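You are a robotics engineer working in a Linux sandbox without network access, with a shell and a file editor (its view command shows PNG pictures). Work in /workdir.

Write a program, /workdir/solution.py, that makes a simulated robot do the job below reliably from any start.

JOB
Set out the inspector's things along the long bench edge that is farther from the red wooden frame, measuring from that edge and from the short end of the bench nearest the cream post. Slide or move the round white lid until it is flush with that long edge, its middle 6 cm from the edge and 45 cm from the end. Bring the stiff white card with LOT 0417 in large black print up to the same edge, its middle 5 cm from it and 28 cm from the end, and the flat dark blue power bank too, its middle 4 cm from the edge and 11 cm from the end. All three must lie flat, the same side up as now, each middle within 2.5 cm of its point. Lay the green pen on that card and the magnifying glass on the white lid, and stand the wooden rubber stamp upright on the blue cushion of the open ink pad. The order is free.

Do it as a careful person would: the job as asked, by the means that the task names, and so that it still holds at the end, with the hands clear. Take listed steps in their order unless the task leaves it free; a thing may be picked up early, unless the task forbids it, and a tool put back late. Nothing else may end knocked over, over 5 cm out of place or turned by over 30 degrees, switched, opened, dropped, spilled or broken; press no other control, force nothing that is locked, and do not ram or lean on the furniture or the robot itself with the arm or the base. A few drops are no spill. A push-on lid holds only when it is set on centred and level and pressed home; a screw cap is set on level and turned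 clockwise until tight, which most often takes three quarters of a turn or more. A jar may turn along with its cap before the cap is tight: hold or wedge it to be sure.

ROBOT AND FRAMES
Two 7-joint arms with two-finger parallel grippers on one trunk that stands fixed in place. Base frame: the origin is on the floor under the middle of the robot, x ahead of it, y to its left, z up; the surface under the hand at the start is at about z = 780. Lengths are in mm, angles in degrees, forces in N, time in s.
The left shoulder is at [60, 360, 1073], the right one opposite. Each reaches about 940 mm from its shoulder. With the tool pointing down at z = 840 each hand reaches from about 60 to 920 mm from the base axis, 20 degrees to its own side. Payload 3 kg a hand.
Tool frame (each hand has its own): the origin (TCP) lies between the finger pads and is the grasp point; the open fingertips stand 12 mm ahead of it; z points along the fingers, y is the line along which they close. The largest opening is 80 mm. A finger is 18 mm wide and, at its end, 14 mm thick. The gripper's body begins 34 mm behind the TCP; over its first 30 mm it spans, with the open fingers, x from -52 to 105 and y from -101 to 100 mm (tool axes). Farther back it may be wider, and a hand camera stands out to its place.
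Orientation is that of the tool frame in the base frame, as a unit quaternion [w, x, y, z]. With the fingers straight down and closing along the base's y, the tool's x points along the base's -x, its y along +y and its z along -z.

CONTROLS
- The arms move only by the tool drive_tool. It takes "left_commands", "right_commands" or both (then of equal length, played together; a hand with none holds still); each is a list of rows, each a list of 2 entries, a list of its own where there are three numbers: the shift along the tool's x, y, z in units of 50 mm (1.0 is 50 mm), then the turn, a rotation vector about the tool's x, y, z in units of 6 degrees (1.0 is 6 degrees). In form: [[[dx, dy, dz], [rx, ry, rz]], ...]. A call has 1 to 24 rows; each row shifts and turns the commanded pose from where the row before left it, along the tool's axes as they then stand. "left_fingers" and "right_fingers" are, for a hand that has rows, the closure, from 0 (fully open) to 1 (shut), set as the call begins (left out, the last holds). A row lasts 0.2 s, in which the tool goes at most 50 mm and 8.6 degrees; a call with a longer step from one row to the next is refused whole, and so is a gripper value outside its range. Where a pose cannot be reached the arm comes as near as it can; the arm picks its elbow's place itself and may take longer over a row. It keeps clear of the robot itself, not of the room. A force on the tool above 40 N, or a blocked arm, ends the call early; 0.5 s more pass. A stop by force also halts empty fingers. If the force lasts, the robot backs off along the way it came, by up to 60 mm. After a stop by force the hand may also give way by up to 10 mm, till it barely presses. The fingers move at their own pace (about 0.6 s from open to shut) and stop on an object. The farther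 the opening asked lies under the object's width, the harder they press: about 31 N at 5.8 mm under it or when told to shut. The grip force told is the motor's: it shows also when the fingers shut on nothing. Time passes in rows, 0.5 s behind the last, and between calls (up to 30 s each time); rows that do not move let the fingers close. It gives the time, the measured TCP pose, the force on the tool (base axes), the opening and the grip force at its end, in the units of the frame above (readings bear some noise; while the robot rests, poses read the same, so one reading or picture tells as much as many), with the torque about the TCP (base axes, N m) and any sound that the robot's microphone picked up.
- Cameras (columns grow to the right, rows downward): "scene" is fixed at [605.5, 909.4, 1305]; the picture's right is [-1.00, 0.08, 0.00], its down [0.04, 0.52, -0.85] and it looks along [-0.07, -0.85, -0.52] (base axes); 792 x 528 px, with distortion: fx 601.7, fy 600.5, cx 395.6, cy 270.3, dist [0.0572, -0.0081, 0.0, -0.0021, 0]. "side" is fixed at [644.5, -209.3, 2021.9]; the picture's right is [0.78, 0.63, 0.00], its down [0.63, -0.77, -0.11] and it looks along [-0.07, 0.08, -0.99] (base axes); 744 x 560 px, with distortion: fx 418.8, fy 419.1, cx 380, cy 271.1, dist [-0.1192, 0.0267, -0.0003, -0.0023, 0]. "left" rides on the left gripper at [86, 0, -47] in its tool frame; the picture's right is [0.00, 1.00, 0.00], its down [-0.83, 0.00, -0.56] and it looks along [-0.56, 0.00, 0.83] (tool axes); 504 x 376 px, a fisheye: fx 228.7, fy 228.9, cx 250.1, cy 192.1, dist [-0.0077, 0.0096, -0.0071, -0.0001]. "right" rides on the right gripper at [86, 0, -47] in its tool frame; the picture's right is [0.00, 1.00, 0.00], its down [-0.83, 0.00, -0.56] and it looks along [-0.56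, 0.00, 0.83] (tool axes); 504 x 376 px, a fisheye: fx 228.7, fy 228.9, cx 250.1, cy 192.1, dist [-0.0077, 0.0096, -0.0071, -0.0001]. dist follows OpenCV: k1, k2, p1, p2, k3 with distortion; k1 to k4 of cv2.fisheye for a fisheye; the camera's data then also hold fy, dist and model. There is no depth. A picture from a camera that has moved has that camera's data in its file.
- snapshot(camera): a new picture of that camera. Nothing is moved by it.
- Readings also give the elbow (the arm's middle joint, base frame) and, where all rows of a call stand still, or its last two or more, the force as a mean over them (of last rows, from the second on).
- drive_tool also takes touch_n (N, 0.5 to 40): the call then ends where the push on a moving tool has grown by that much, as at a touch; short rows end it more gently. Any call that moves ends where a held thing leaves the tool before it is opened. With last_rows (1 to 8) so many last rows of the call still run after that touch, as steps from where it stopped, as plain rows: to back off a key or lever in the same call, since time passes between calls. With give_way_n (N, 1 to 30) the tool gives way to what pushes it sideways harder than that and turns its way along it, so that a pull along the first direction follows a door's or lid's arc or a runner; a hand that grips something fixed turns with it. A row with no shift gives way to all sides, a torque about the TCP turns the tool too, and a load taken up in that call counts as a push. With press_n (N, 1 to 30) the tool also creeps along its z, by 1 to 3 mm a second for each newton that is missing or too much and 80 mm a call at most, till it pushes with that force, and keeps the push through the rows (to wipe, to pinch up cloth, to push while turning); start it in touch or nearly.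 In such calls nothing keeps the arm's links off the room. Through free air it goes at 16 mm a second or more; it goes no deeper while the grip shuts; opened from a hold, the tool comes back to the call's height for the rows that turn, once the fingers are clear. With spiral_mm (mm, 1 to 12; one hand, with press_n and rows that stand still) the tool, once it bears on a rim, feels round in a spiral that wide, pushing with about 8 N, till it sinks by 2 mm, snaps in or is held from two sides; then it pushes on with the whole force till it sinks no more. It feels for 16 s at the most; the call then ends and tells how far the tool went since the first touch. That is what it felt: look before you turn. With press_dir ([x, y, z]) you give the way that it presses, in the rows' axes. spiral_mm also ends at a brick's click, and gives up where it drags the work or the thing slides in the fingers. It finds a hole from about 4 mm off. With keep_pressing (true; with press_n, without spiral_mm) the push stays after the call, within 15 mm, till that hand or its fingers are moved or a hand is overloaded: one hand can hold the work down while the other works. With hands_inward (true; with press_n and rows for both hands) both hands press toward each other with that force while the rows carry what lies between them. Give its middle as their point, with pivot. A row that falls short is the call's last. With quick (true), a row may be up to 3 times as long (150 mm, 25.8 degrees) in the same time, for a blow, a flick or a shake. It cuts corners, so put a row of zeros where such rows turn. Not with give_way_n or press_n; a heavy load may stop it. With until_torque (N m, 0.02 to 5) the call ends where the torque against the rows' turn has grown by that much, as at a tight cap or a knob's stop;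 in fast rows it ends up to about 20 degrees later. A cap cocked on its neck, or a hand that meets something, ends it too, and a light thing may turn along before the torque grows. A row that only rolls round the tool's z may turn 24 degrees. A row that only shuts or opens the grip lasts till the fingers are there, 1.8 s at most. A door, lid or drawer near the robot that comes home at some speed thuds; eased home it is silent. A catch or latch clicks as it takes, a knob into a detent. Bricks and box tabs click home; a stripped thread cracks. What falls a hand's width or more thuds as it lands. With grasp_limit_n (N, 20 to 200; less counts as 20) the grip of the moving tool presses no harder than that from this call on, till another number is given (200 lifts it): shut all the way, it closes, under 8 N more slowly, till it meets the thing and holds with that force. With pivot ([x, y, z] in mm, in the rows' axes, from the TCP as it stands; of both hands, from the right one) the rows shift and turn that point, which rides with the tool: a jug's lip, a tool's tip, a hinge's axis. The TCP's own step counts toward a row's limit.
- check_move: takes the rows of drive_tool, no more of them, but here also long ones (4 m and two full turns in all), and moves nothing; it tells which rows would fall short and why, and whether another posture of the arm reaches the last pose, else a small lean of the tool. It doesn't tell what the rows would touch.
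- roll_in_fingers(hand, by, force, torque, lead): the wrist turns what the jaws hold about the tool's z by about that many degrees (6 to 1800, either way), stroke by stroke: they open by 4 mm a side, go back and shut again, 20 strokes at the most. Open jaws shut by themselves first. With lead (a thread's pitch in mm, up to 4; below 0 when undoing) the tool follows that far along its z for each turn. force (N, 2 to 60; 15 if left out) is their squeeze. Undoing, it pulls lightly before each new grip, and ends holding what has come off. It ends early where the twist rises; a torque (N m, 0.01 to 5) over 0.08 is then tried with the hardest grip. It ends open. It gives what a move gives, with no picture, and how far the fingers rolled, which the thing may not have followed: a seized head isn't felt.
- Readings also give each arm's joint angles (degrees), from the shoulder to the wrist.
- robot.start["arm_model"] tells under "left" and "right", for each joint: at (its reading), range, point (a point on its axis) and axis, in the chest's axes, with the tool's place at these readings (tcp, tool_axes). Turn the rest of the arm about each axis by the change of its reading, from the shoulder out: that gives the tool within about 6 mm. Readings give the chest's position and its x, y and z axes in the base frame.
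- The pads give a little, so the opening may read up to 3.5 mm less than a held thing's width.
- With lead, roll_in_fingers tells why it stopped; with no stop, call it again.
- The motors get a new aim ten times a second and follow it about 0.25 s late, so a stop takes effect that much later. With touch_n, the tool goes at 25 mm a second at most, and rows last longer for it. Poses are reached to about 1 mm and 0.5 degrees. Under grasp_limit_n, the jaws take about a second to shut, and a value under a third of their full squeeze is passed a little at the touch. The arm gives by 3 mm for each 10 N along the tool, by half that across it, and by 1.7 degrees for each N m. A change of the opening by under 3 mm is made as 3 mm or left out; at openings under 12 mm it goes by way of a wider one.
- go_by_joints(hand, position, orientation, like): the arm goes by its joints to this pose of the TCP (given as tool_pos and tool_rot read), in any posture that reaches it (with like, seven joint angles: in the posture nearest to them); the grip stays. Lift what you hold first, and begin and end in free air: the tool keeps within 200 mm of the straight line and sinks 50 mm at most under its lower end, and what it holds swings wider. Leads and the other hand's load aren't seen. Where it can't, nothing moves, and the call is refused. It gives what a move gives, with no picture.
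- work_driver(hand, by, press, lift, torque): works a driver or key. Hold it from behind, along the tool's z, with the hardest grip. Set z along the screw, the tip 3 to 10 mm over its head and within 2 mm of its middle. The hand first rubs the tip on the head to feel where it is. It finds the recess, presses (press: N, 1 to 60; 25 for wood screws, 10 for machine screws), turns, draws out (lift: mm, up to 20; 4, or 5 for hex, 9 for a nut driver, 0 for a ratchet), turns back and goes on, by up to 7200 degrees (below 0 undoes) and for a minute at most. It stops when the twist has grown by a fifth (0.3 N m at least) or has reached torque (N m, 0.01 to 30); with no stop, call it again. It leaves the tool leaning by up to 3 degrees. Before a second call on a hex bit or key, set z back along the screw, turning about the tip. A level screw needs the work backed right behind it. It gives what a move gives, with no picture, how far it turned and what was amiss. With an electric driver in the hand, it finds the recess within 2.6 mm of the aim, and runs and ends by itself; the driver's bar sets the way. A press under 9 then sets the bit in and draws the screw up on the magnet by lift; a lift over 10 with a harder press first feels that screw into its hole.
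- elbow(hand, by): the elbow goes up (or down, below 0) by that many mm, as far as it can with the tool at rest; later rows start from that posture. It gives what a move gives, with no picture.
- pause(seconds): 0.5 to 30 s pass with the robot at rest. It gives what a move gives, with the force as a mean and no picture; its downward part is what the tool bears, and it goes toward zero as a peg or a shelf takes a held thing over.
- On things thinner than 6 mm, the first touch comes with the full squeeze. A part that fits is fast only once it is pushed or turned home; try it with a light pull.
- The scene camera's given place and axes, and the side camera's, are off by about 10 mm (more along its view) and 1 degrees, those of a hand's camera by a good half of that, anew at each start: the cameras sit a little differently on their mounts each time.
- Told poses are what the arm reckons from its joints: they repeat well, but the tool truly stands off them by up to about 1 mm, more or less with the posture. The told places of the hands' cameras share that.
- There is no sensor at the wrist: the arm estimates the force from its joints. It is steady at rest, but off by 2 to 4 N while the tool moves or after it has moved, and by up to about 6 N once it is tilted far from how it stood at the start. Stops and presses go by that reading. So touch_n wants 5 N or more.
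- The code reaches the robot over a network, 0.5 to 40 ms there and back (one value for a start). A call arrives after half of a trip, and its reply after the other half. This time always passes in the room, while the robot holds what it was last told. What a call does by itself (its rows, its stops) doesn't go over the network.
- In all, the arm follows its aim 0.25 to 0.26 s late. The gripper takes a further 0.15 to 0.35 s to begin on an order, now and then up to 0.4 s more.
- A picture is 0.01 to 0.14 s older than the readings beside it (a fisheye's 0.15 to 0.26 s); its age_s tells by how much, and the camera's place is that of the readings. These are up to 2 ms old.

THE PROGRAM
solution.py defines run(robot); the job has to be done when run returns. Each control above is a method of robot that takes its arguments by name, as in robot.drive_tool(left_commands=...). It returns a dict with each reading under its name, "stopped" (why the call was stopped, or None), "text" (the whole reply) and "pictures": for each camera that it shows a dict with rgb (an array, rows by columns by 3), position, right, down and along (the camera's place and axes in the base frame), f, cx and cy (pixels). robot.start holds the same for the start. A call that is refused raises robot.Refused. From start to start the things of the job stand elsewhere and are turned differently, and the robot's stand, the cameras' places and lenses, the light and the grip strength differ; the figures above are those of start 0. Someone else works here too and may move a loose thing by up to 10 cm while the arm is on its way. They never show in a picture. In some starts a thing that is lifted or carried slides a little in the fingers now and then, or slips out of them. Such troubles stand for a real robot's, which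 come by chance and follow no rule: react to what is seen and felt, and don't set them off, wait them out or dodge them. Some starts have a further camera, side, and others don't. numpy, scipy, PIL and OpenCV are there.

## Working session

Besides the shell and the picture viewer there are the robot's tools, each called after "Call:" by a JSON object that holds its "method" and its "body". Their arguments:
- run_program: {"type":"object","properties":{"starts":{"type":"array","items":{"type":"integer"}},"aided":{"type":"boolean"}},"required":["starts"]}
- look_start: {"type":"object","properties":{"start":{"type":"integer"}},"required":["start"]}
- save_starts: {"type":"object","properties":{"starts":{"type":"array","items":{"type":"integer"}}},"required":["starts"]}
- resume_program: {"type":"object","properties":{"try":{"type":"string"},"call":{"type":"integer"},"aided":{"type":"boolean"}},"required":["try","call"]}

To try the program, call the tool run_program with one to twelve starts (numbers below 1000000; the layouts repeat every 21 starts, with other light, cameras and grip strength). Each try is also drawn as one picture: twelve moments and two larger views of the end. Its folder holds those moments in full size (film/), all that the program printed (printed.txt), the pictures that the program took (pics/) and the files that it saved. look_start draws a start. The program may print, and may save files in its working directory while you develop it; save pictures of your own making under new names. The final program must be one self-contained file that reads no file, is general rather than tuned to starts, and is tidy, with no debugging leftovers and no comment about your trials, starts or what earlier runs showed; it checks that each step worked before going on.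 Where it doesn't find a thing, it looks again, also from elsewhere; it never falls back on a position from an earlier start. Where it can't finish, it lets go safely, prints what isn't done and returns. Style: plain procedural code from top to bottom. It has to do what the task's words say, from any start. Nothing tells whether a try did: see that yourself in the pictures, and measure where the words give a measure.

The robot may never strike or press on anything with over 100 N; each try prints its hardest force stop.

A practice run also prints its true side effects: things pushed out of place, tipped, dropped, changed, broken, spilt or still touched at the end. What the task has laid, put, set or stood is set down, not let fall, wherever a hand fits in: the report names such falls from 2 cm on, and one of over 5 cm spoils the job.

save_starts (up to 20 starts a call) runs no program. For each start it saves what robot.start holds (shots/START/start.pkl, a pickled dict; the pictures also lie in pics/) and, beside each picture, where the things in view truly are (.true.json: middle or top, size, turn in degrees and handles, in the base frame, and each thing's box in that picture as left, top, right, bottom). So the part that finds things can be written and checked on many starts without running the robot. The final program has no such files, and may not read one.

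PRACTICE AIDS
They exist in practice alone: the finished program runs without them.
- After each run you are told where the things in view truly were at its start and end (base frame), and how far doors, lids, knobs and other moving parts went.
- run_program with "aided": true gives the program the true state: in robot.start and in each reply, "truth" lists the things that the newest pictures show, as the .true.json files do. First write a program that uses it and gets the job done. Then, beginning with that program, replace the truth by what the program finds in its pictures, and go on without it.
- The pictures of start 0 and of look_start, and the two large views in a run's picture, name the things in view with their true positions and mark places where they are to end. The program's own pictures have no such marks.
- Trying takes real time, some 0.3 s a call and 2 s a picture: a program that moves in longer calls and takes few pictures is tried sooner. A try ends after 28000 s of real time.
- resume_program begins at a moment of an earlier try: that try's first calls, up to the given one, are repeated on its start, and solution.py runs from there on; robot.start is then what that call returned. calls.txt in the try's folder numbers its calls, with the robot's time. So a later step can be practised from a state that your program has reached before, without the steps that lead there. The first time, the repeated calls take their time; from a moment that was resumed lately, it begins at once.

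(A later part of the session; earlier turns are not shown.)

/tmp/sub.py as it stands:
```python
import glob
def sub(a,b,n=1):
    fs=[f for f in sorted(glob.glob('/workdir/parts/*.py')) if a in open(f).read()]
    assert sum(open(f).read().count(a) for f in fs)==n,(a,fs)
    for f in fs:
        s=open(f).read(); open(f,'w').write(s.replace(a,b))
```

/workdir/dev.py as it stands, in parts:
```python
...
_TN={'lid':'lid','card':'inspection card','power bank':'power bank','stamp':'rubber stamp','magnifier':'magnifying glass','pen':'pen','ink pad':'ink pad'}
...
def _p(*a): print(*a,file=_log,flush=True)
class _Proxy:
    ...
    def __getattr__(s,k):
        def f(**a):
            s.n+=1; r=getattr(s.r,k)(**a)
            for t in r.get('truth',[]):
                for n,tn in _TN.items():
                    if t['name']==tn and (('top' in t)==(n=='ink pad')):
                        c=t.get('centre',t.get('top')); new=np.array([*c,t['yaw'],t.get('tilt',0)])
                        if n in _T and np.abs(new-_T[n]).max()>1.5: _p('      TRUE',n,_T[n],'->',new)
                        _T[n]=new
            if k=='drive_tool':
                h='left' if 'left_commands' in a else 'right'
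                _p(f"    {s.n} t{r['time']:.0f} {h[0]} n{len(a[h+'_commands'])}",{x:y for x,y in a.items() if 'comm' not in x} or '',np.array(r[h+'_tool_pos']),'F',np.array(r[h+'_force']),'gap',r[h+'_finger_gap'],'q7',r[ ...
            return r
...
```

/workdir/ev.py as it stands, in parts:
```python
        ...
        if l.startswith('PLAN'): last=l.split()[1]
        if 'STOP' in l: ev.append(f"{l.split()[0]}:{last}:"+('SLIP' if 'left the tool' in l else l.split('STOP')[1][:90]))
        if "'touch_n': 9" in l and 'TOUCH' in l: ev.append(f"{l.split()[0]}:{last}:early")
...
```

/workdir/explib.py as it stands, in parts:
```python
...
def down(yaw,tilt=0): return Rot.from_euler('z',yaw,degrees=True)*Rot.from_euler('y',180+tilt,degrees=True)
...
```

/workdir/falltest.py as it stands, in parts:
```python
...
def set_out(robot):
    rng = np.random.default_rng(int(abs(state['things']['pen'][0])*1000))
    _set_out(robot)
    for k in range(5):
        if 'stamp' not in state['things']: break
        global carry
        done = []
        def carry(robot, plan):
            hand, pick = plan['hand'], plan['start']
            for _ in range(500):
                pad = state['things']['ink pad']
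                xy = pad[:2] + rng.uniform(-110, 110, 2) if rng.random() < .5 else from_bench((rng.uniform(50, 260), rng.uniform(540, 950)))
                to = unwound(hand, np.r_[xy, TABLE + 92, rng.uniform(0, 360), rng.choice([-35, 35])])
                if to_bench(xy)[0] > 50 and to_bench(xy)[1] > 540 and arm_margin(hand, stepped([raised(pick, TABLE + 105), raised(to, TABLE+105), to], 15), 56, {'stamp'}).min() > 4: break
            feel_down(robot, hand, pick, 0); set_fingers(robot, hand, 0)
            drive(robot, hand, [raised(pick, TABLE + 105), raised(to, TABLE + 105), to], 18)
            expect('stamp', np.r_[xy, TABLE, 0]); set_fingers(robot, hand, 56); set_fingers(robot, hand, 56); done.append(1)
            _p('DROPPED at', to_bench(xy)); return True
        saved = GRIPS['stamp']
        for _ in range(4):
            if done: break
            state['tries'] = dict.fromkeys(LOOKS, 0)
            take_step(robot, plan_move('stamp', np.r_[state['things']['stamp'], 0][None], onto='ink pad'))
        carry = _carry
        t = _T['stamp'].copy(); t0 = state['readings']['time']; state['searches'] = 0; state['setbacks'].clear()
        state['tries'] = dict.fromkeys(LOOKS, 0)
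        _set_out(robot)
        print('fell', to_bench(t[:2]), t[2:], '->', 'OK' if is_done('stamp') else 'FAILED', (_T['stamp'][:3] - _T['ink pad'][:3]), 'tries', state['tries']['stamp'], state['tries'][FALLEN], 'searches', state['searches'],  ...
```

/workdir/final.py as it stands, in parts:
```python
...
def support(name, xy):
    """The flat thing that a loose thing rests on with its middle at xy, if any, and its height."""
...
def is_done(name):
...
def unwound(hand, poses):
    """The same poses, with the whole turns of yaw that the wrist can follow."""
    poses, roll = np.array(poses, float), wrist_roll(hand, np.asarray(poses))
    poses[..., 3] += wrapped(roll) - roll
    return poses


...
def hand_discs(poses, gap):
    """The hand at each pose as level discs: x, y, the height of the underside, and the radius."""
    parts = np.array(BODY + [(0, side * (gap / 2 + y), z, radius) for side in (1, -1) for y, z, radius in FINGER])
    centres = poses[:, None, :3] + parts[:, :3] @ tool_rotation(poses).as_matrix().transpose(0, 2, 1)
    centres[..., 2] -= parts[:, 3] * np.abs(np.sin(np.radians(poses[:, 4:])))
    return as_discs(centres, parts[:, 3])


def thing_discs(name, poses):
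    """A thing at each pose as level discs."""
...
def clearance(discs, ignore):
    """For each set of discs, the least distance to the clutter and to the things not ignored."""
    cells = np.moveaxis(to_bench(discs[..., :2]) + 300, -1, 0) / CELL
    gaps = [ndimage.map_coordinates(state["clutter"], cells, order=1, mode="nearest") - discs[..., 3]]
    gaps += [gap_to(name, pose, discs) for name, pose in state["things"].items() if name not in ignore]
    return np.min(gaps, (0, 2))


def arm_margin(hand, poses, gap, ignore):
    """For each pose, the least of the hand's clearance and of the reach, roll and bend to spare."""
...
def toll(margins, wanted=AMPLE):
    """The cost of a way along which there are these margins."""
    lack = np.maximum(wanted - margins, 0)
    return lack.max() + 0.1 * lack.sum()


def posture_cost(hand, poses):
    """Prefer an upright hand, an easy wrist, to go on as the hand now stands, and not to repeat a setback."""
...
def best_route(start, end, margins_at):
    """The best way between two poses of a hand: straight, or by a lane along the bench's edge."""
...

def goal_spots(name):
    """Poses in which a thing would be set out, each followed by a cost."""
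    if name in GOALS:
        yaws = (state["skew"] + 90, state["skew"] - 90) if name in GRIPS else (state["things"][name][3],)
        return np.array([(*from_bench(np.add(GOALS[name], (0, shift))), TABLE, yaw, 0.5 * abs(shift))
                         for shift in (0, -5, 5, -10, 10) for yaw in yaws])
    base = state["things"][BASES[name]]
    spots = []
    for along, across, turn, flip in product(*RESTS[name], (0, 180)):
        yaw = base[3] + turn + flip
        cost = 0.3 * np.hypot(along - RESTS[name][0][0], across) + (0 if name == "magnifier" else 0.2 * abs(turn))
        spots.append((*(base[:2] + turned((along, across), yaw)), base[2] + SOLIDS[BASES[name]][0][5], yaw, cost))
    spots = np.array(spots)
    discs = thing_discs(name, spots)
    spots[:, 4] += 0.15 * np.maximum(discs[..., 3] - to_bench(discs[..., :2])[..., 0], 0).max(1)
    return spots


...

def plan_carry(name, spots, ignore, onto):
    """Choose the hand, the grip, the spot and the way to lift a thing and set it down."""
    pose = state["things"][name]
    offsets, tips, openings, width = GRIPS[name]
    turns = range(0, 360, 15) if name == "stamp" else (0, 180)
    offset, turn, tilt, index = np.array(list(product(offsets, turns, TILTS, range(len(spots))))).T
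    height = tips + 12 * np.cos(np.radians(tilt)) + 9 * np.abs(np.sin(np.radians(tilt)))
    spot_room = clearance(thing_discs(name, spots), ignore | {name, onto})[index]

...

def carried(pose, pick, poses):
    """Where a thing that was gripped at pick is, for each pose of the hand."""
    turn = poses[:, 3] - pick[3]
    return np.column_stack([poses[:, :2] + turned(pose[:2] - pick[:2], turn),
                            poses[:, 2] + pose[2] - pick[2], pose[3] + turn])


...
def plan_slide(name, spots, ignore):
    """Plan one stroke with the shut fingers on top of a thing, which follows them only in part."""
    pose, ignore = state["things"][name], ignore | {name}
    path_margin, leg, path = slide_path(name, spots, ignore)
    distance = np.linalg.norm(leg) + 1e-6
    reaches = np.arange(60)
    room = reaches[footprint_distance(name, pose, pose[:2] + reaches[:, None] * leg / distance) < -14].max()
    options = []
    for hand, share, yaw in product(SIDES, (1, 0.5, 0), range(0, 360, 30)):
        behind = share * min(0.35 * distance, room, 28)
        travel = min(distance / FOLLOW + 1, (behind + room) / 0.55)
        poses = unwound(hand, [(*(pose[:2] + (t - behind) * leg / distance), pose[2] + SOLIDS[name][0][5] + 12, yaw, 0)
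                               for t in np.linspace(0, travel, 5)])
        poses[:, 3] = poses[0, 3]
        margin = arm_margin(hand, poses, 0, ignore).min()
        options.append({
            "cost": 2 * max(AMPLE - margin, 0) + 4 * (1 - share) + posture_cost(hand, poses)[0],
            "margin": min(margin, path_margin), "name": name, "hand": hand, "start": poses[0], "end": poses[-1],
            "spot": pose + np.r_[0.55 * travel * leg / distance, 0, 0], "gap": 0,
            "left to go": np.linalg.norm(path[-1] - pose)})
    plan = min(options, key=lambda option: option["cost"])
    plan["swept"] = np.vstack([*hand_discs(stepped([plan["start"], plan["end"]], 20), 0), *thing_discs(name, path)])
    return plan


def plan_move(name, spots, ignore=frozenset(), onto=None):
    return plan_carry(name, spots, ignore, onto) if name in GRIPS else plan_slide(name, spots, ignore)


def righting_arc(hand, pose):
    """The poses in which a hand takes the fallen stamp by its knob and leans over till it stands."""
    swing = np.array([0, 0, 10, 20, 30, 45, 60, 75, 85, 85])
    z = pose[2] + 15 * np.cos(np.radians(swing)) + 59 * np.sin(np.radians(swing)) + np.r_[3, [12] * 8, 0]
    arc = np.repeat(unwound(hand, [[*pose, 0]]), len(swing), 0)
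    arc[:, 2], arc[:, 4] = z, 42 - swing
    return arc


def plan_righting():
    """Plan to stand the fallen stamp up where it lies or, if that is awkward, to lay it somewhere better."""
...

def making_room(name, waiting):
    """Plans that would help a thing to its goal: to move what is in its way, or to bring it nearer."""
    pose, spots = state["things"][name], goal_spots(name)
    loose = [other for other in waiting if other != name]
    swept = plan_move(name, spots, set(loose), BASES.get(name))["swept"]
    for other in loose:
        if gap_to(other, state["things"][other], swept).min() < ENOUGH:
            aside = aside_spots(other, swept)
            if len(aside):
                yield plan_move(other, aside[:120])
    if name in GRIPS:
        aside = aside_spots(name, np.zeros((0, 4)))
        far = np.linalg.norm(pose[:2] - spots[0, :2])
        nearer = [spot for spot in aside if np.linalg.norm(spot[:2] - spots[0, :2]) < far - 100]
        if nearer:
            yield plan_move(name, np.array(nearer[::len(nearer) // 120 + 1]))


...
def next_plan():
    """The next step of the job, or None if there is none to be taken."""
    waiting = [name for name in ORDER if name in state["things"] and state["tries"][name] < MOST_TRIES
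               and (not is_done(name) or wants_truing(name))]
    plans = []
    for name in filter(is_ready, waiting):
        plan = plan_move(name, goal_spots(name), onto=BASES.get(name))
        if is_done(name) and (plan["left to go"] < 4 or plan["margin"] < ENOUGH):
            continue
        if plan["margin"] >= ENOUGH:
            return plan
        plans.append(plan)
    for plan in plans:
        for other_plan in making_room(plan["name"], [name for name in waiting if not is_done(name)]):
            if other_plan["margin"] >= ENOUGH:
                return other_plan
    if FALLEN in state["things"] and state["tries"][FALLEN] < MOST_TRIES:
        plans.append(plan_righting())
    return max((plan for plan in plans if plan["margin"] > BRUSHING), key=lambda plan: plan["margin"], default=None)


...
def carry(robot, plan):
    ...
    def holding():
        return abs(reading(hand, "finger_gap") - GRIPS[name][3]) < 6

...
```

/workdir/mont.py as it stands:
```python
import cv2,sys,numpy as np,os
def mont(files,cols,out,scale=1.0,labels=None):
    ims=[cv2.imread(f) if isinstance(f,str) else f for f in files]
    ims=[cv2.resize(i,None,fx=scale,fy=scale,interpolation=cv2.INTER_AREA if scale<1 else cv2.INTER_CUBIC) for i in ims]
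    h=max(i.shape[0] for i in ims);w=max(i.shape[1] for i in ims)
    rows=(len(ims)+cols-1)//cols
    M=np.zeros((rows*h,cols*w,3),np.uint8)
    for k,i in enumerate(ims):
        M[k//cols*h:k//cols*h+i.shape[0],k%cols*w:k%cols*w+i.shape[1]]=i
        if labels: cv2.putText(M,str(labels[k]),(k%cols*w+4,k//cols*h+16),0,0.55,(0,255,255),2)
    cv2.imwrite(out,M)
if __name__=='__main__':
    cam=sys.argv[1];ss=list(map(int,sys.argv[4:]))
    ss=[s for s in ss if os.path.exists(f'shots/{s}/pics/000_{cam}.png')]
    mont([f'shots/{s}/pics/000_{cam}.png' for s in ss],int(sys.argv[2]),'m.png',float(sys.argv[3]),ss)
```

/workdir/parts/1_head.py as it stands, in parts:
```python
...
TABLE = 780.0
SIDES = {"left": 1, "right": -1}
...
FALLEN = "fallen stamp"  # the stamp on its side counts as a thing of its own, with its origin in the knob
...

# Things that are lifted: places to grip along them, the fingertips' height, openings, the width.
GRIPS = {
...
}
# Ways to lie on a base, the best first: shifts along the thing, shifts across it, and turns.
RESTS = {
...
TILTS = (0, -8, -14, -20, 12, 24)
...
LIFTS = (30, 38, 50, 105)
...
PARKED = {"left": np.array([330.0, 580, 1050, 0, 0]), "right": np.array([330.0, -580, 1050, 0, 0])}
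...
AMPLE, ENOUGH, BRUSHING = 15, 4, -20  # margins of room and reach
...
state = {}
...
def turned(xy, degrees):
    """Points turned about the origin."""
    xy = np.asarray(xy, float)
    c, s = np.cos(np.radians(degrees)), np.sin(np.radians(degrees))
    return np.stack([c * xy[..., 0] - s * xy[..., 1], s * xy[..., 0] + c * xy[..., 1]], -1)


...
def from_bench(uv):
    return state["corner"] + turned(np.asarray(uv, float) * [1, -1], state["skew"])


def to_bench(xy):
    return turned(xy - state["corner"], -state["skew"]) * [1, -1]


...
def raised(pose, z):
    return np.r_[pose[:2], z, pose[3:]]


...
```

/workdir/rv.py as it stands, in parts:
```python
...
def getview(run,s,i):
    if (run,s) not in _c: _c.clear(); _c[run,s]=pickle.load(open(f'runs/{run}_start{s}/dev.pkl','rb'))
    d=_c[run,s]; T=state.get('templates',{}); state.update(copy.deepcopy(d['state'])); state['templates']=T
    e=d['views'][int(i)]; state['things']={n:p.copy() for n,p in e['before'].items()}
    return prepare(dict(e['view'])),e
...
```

```bash
cd /workdir && tail -12 runs/023_start70/dev.txt | cut -c1-200; grep -B6 -A3 "passed its limit" runs/023_start70/dev.txt | cut -c1-170; grep -n "TOUCH\|STOP" runs/023_start85/dev.txt | grep -v "'touch_n': 5" | cut -c1-150; python3 rv.py 023,70,42,fallen 023,87,40,fallen 023,88,84,fallen 023,87,41,fallen
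```

```text
PLAN stamp left m27.5 c3.5 from [ 54.3 553.3] [ 57.  -43.7   0. ] to [186.3 509.6] [ 71. -44.   0.] spot [186.3 509.6] 361 ('route', [], 95) 1.5s
    220 t438 l n15 {'left_fingers': 0.30000000000000004} [406.  -55.3 905.1] F [ 0.  -1.3  0.9] gap 55.8 q7 17.4  
  look#43 lid [ 63.2 448.3] z0 y-0 e[0.8 0.7]; fallen stamp [ 42.  549.6] z0 y179 s0.87; magnifier [ 63.9 439.3] z10 y255 e[-0.5  0.8]
PLAN none
    222 t444 l n9 {'left_fingers': 0} [450.2 -82.1 970.2] F [-0.9 -0.4  0.2] gap 79.6 q7 56.7  
  look#44 fallen stamp [ 41.9 549.2] z0 y178 s0.91
    224 t448 l n7 {'left_fingers': 0} [450.6  78.1 969.7] F [-0.4 -0.3  0.1] gap 79.6 q7 34.2  
  look#45 lid [ 62.7 449.1] z0 y-0 e[ 0.2 -0. ]; magnifier [ 63.7 439.2] z10 y254 e[-0.7  0.9]
    226 t452 l n8 {'left_fingers': 0} [451.5 298.8 970.3] F [-1.7 -0.4 -0.4] gap 79.6 q7 4.3  
  look#46 
PLAN none
    228 t458 l n10  [ 331.6  580.2 1049.4] F [-1.7 -1.4  0. ] gap 79.6 q7 -31.4  
    45 t114 l n3 {'left_fingers': 1.0} [455.2 107.9 905.5] F [-1.2 -0.1  0. ] gap 0.0 q7 33.6  
    46 t118 l n5 {'touch_n': 9} [454.1 107.1 821.4] F [-0.9 -0.5  1.2] gap 0.0 q7 41.0  
  close#5 lid True score 0.93 shift 1.5 true 0.7
    48 t121 l n6 {'touch_n': 9} [454.8 107.7 808.8] F [-0.4 -1.8  0.7] gap 0.0 q7 43.3  
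    49 t123 l n10 {'touch_n': 5} [454.7 108.  801.6] F [-2.2  0.7  4.7] gap 0.0 q7 43.1 TOUCH 
      TRUE lid [444.  92. 785.  91.   0.] -> [436.  82. 785.  91.   0.]
    50 t126 l n24  [438.   86.1 801.6] F [-0.8 -0.8  1.5] gap 10.2 q7 46.5 STOP stopped in row 15 (left hand): the force on the tool passed its limit at 40 N (the reading
    51 t128 l n8  [438.4  86.5 905.2] F [-0.5  0.6 -2. ] gap 0.0 q7 37.1  
    52 t130 l n3  [421.5  61.2 904.7] F [-0.9  1.1  0.3] gap 0.0 q7 41.2  
  look#6 lid [ 85.  416.8] z0 y0 e[-0.5 -0.7]
```

View /workdir/m.png

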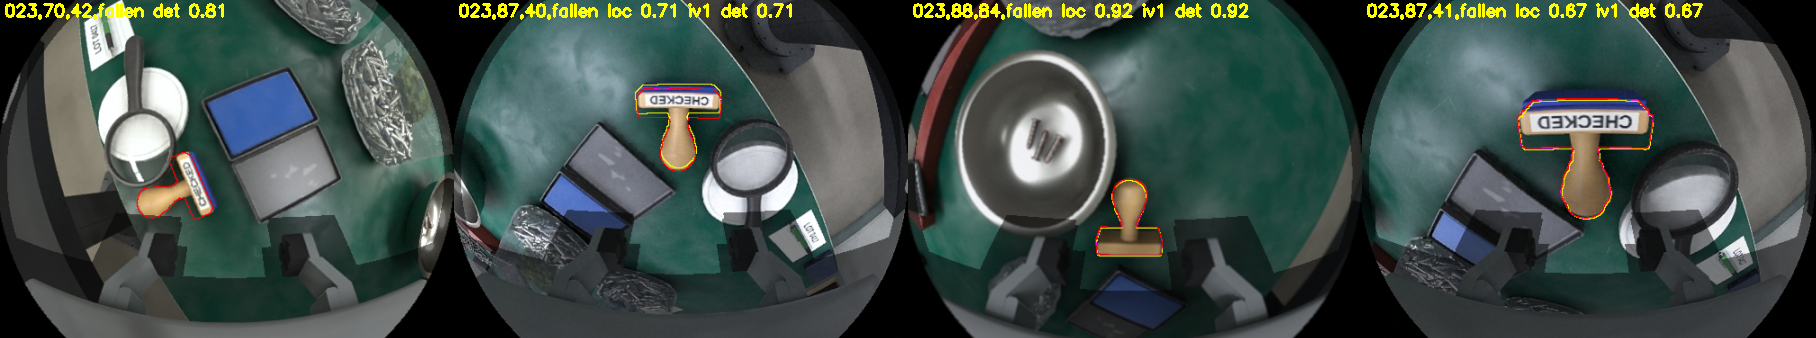

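```bash
cd /workdir && grep -n "^50\b\|^ *50[ :.]" runs/023_start70/calls.txt | cut -c1-600; ls runs/023_start85; n=$(grep -n "DROPPED" runs/023_start85/dev.txt | sed -n "1p" | cut -d: -f1); sed -n "$((n-4)),+24p" runs/023_start85/dev.txt | cut -c1-165; grep "^PLAN" runs/023_start85/dev.txt | tail -16 | cut -c1-120
```

```text
50:50 126.3 s drive_tool
calls.txt
dev.pkl
dev.txt
film
film.png
pics
printed.txt
solution.py
    181 t380 l n15  [ 557.9 -281.8  871.9] F [-1.3  0.   2.5] gap 30.0 q7 46.0  
      TRUE stamp [ 565. -285.  854.  153.   29.] -> [ 590. -295.  819.  152.    0.]
    182 t381 l n3 {'left_fingers': 0.30000000000000004} [ 557.9 -281.8  871.8] F [-1.4  0.2  2.9] gap 55.8 q7 45.9  
    183 t382 l n3 {'left_fingers': 0.30000000000000004} [ 558.  -281.8  871.8] F [-1.3  0.1  2.9] gap 55.8 q7 45.9  
DROPPED at [259.4 781.1]
    184 t384 l n4  [ 557.9 -281.5  905. ] F [-1.3  0.3  1.8] gap 55.8 q7 44.4  
    185 t385 l n3  [ 559.2 -281.3  905.2] F [-2.2  2.1  0.7] gap 55.8 q7 44.5  
  look#34 stamp [289.4 793.3] z0 y-28 e[-1.7  1.7]
PLAN stamp right m9.3 c21.7 from [289.4 793.3] [58.1  1.8 -8. ] to [213.4 569.9] [72.1 20.4 -8. ] spot [213.4 569.9] 350 ('route', [], 88) 0.5s
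    187 t392 l n24  [ 500.   306.6 1000.9] F [-1.2 -0.9  1.8] gap 55.8 q7 13.0  
    188 t395 l n14  [ 331.8  580.4 1046.3] F [-2.2 -0.9  0.6] gap 55.8 q7 -14.2  
    189 t400 r n21 {'right_fingers': 0.30000000000000004} [ 588.3 -294.2  904.4] F [-0.7  0.2  2.1] gap 56.2 q7 -12.3  
  look#35 stamp [289.1 795.8] z0 y-31 e[-1.9 -0.7]
PLAN stamp right m10.3 c15.4 from [289.1 795.8] [58.1 -1.  -8. ] to [213.4 569.9] [72.1 20.4 -8. ] spot [213.4 569.9] 350 ('route', [], 88) 1.0s
    191 t404 r n3 {'right_fingers': 0.30000000000000004} [ 588.5 -295.7  904.5] F [-0.9  0.2  2. ] gap 56.2 q7 -10.1  
    192 t405 r n1 {'touch_n': 9} [ 587.5 -295.8  890.9] F [-2.1 -0.5  0.5] gap 56.2 q7 -12.0  
  close#36 stamp True score 0.84 shift 0.9 true 2.1
    194 t407 r n2 {'touch_n': 9} [ 587.8 -296.2  861.4] F [-1.   0.  -0.4] gap 56.2 q7 -15.5  
    195 t409 r n7 {'touch_n': 9} [ 588.7 -295.2  845. ] F [-1.2  0.5 -0.4] gap 56.2 q7 -18.7  
    196 t411 r n6 {'touch_n': 5} [ 587.4 -295.7  838.9] F [-1.6  0.6  0.8] gap 56.2 q7 -19.5  
    197 t412 r n3 {'right_fingers': 1.0} [ 587.5 -295.7  839.2] F [-1.9  1.7  0.3] gap 30.0 q7 -19.1  
      TRUE stamp [ 590. -295.  819.  152.    1.] -> [ 590. -295.  847.  152.    1.]
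    198 t414 r n4  [ 587.8 -296.   866.8] F [-2.3  0.2  0.5] gap 30.0 q7 -14.8  
      TRUE stamp [ 590. -295.  847.  152.    1.] -> [514. -69. 849. 174.   1.]
    199 t417 r n14  [511.7 -70.1 869. ] F [-1.2 -0.5 -0.9] gap 30.0 q7 -6.2  
PLAN stamp left m0.6 c44.1 from [245.2 566.6] [ 73.4  25.  -20. ] to [211.4 573.1] [ 73.4 -19.3 -20. ] spot [211.4 573.1
PLAN stamp left m0.2 c44.0 from [245.6 566.2] [ 73.4  24.6 -20. ] to [212.7 571.7] [ 73.4 -19.2 -20. ] spot [212.7 571.7
PLAN none
PLAN none
PLAN stamp right m20.1 c2.8 from [268.1 802.4] [57. 14.  0.] to [212.9 569.7] [71.  20.3  0. ] spot [212.9 569.7] 350 ('
PLAN stamp right m20.1 c1.2 from [269.7 805.1] [57.   7.3  0. ] to [212.9 569.7] [71.  20.3  0. ] spot [212.9 569.7] 350
PLAN none
PLAN none
PLAN stamp right m15.0 c3.1 from [ 28. 759.] [57.  26.4  0. ] to [213.  569.9] [71.  -9.7  0. ] spot [213.  569.9] 350 (
PLAN stamp right m15.0 c1.1 from [ 26.4 757.2] [57.  26.6  0. ] to [213.  569.9] [71.  -9.7  0. ] spot [213.  569.9] 350
PLAN none
PLAN none
PLAN stamp right m15.0 c3.8 from [129.6 943. ] [ 57. -37.   0.] to [213.  570.2] [71.  20.2  0. ] spot [213.  570.2] 350
PLAN stamp right m15.0 c1.8 from [129.6 945.4] [ 57.  -36.5   0. ] to [213.  570.2] [71.  20.2  0. ] spot [213.  570.2] 
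PLAN none
PLAN none
```

View /workdir/runs/023_start85/film.png

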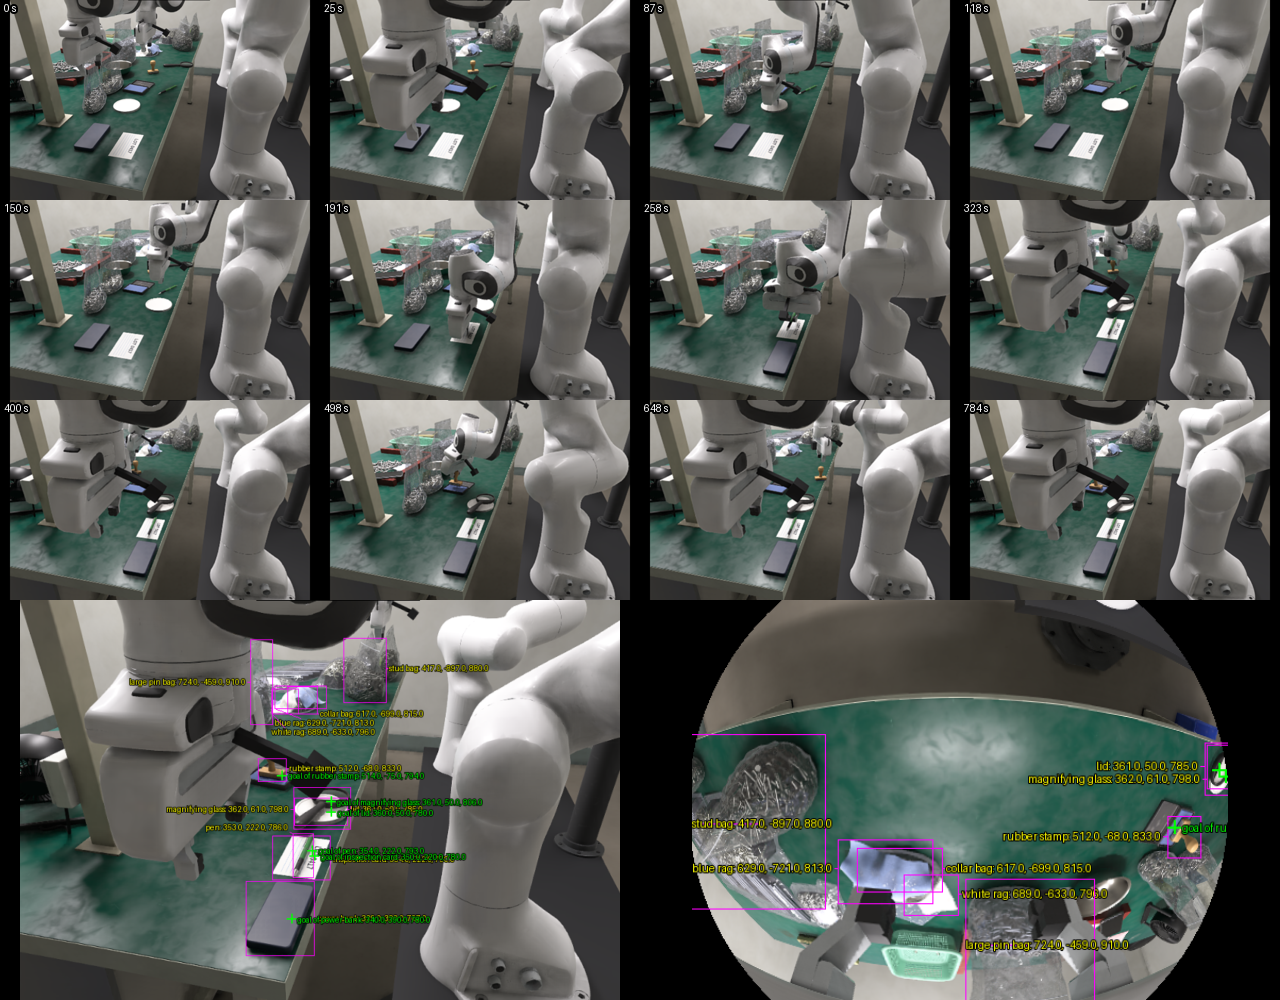

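```bash
cd /workdir && cat > /tmp/e.py <<'EOF'
from sub import sub
import re
s=open('/workdir/parts/1_head.py').read()
a=s[s.index('# Things that are lifted'):s.index('# Ways to lie on a base')]
sub(a,'''# Ways to grip the things that are lifted, the best first: the opening, the width there,
# the fingertips' height, places along the thing, places across it, and turns of the hand.
GRIPS = {
    "power bank": [(80, 68, 3, (0, -15, 15, -30, 30), (0,), (0, 180))],
    "stamp": [(56, 31, 45, (0,), (0,), range(0, 360, 15))],
    FALLEN: [(56, 31, 3, (0,), (0,), (0, 180)), (76, 62, 17, (-48,), (0,), (0, 180)),
             (32, 18, 3, (-25,), (0,), (0, 180)), (34, 19, 17, (-49,), (22, -22), (90, 270))],
    "magnifier": [(opening, 16, 2, (-8, -18, -30), (0,), (0, 180)) for opening in (44, 30)],
    "pen": [(opening, 10.5, 2, (0, -15, 15, -30, 30, -45), (0,), (0, 180)) for opening in (36, 20)],
}
''')
s=open('/workdir/parts/4_plan.py').read()
a=s[s.index('def plan_carry'):s.index('def carried')]
sub(a,'''def grip_options(name, spots, ignore, onto):
    """Plans, as yet without a way, for the better ways to take a thing and to put it on one of the spots."""
    pose = state["things"][name]
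    spot_room = clearance(thing_discs(name, spots), ignore | {name, onto})
    for hand, (rank, (gap, width, tips, *ways)) in product(SIDES, enumerate(GRIPS[name])):
        along, across, turn, tilt, index = np.array(list(product(*ways, TILTS, range(len(spots))))).T
        height = tips + 12 * np.cos(np.radians(tilt)) + 9 * np.abs(np.sin(np.radians(tilt)))
        picks, places = (
            unwound(hand, np.column_stack([at[..., :2] + turned(np.c_[along, across], at[..., 3]),
                                           at[..., 2] + height, at[..., 3] + turn, tilt]))
            for at in (pose, spots[index]))
        margins = np.min([arm_margin(hand, picks, gap, ignore | {name, support(name, pose[:2])[0]}),
                          arm_margin(hand, places, gap, ignore | {name, onto}), spot_room[index]], 0)
        costs = (2 * np.maximum(AMPLE - margins, 0) + spots[index, 4] + 0.15 * np.abs(along - along[0])
                 + posture_cost(hand, picks) + 0.015 * np.abs(places[:, 3] - picks[:, 3]) + 6 * rank)
        ranked = costs.argsort()
        for i in {*ranked[:3], *(ranked[tilt[ranked] == lean][0] for lean in TILTS)}:
            yield {"cost": costs[i], "margin": margins[i], "name": name, "hand": hand, "start": picks[i],
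                   "end": places[i], "spot": spots[index[i], :4], "gap": gap, "width": width}


def plan_carry(name, spots, ignore, onto):
    """Choose the hand, the grip, the spot and the way to lift a thing and set it down."""
    pose, plans = state["things"][name], []
    for option in sorted(grip_options(name, spots, ignore, onto), key=cost_of):
        if len(plans) > 30 or any(plan["cost"] < option["cost"] for plan in plans):
            break

        def margins_at(poses):
            held = carried(pose, option["start"], poses)
            return np.min([arm_margin(option["hand"], poses, option["width"], ignore | {name}),
                           clearance(thing_discs(name, held), ignore | {name}),
                           to_bench(held[:, :2]).min(1) / 3 + 5], 0)

        for lift in LIFTS:
            z = option["start"][2] - pose[2] + TABLE + lift
            cost, margin, route = best_route(raised(option["start"], z), raised(option["end"], z), margins_at)
            plans.append({**option, "cost": option["cost"] + cost + 0.2 * (lift - LIFTS[0]),
                          "margin": min(option["margin"], margin), "route": route})
    plan = min(plans, key=cost_of)
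    plan["swept"] = np.vstack([*hand_discs(np.array([plan["start"], plan["end"]]), plan["gap"]),
                               *thing_discs(name, plan["spot"][None])])
    return plan


''')
sub('''def goal_spots(name):''','''def cost_of(plan):
    return plan["cost"]


def goal_spots(name):''')
sub('''min(options, key=lambda option: option["cost"])''','''min(options, key=cost_of)''')
s=open('/workdir/parts/4_plan.py').read()
a=s[s.index('def righting_arc'):s.index('def making_room')]
sub(a,'''def plan_righting(pose):
    """Plan to take the fallen stamp by its knob where it lies, and to lean the hand over till it stands."""
    gap, width = GRIPS[FALLEN][0][:2]
    swing = np.array([0, 0, 10, 20, 30, 45, 60, 75, 85, 85])
    heights = 15 * np.cos(np.radians(swing)) + 59 * np.sin(np.radians(swing)) + np.r_[3, [12] * 8, 0]
    room = min(clearance(thing_discs(FALLEN, pose[None]), {FALLEN})[0], to_bench(pose[:2])[0] - 40,
               clearance(thing_discs("stamp", pose[None] + [0, 0, 0, 90]), {FALLEN})[0])
    options = []
    for hand in SIDES:
        arc = unwound(hand, [(*pose[:2], pose[2] + z, pose[3], 42 - lean) for z, lean in zip(heights, swing)])
        margins = np.minimum(arm_margin(hand, arc, gap, {FALLEN}), room)
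        options.append({
            "cost": toll(margins) + posture_cost(hand, arc)[0], "margin": margins.min(), "name": FALLEN, "hand": hand,
            "start": arc[0], "route": list(arc[1:-1]), "end": arc[-1], "spot": pose, "gap": gap, "width": width})
    return min(options, key=cost_of)


def plan_for_fallen():
    """Plan to stand the fallen stamp up or, where that is awkward, to lay it somewhere better first."""
    pose = state["things"][FALLEN]
    plan = plan_righting(pose)
    if plan["margin"] >= ENOUGH:
        return plan
    spots = [np.r_[from_bench((u, v)), TABLE, yaw]
             for u, v, yaw in product((90, 150), range(620, 1000, 60), range(0, 360, 20))]
    spots = np.array([(*spot, 2 * plan_righting(spot)["cost"] + 0.02 * np.linalg.norm(spot[:2] - pose[:2]))
                      for spot in spots])
    return plan_move(FALLEN, spots[spots[:, 4].argsort()[:30]])


''')
sub("plans.append(plan_righting())","plans.append(plan_for_fallen())")
sub('''- GRIPS[name][3]) < 6''','''- plan["width"]) < 6''')
EOF
cd /tmp && python3 e.py && cd /workdir && python3 - <<'EOF'
s=open('dev.py').read()
s=s.replace("""            for t in r.get('truth',[]):
""","""            for j,t in enumerate(r.get('truth',[])):
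                if t['name'] not in _TN.values() and 'centre' in t:
                    new=np.array([*t['centre'],t.get('yaw',0)]); olds=_O.setdefault(t['name'],[])
                    if not any(np.abs((new-o)/[1,1,1,4]).max()<2.5 for o in olds):
                        if len(olds)>=(3 if 'pin'==t['name'][-3:] else 1): _p('      CLUTTER',t['name'],olds[-1],'->',new)
                        olds.append(new)
""").replace("_T={};","_T={}; _O={};")
open('dev.py','w').write(s)
s=open('ev.py').read()
s=s.replace("        if 'STOP' in l:","        if 'CLUTTER' in l: ev.append(last+':CLUTTER '+l.split('CLUTTER')[1].split('[')[0].strip())\n        if 'STOP' in l:")
open('ev.py','w').write(s)
s=open('falltest.py').read()
s=s.replace("and to_bench(xy)[1] > 540 and","and to_bench(xy)[1] > 540 and clearance(np.array([[[*xy, 999, 85]]]), set())[0] > 0 and")
s=s.replace("saved = GRIPS['stamp']","saved = GRIPS['stamp']; GRIPS['stamp'] = [(56, 31, 45, (0,), (0,), (90, 270))] if k%5 else saved")
s=s.replace("        carry = _carry\n","        carry = _carry; GRIPS['stamp'] = saved\n").replace("rng.choice([-35, 35])","rng.choice([-40, 40])").replace("TABLE + 92","TABLE + 86")
s=s.replace("        if 'stamp' not in state['things']: break\n","        if not is_done('stamp'): break\n")
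open('falltest.py','w').write(s)
EOF
python3 build.py dev && python3 dry.py "[0]" | cut -c1-150 | tail -22 | grep -- "t-\|t12\|t24\|bad"|head -4; cat > tfp.py <<'EOF'
"""planner on fallen poses"""
from rv import *
import final as F
H=dict(PARKED); F.hand_pose=lambda h:H[h]
for a in sys.argv[1:]:
    run,s,i=a.split(','); v,e=getview(run,s,i); state['setbacks']=[]; state['working']=None
    p=plan_for_fallen(); print(a,p['hand'],round(p['margin'],1),p['gap'],to_bench(p['start'][:2]),p['start'][2:],to_bench(p['spot'][:2]),p['spot'][3])
EOF
python3 tfp.py 023,70,44 023,87,41 023,88,85; cat falltest.py >> solution.py
```

```text
1162 lines
 0  2s worst 4 pow.l m4 y-90>-90 t0 h30 | pen.l m22 y-107>-90 t0 h30 | mag.r m24 y65>60 t0 h30 | sta.r m14 y16>-30 t-20 h30
 2  4s worst 7 mag.r m24 y19>60 t0 h30 | sta.r m14 y59>-30 t-20 h30 | pow.l m7 y-90>-90 t0 h30 ASIDE[120. 100.] | pow.l m17 y-90>-90 t0 h30 | pen.r m1
 3  3s worst 7 pow.l m7 y-90>-90 t0 h30 | pen.r m8 y109>90 t24 h30 | mag.r m20 y-32>75 t0 h105 | sta.l m14 y-23>-30 t-20 h30
 5  3s worst 10 pow.l m14 y-90>-90 t0 h30 | pen.l m17 y3>-90 t0 h30 | mag.r m16 y132>105 t0 h30 | sta.r m11 y-47>-30 t-14 h30
023,70,44 left 9.0 34 [ 90.6 572.4] [809.  -90.9   0. ] [ 90. 740.] 200.0
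023,87,41 right 12.7 76 [ 59.2 578.2] [811.6  46.8  24. ] [ 90. 680.] 100.0
023,88,85 right 19.8 76 [255.9 719.5] [809.  118.3   0. ] [150. 920.] 280.0
```

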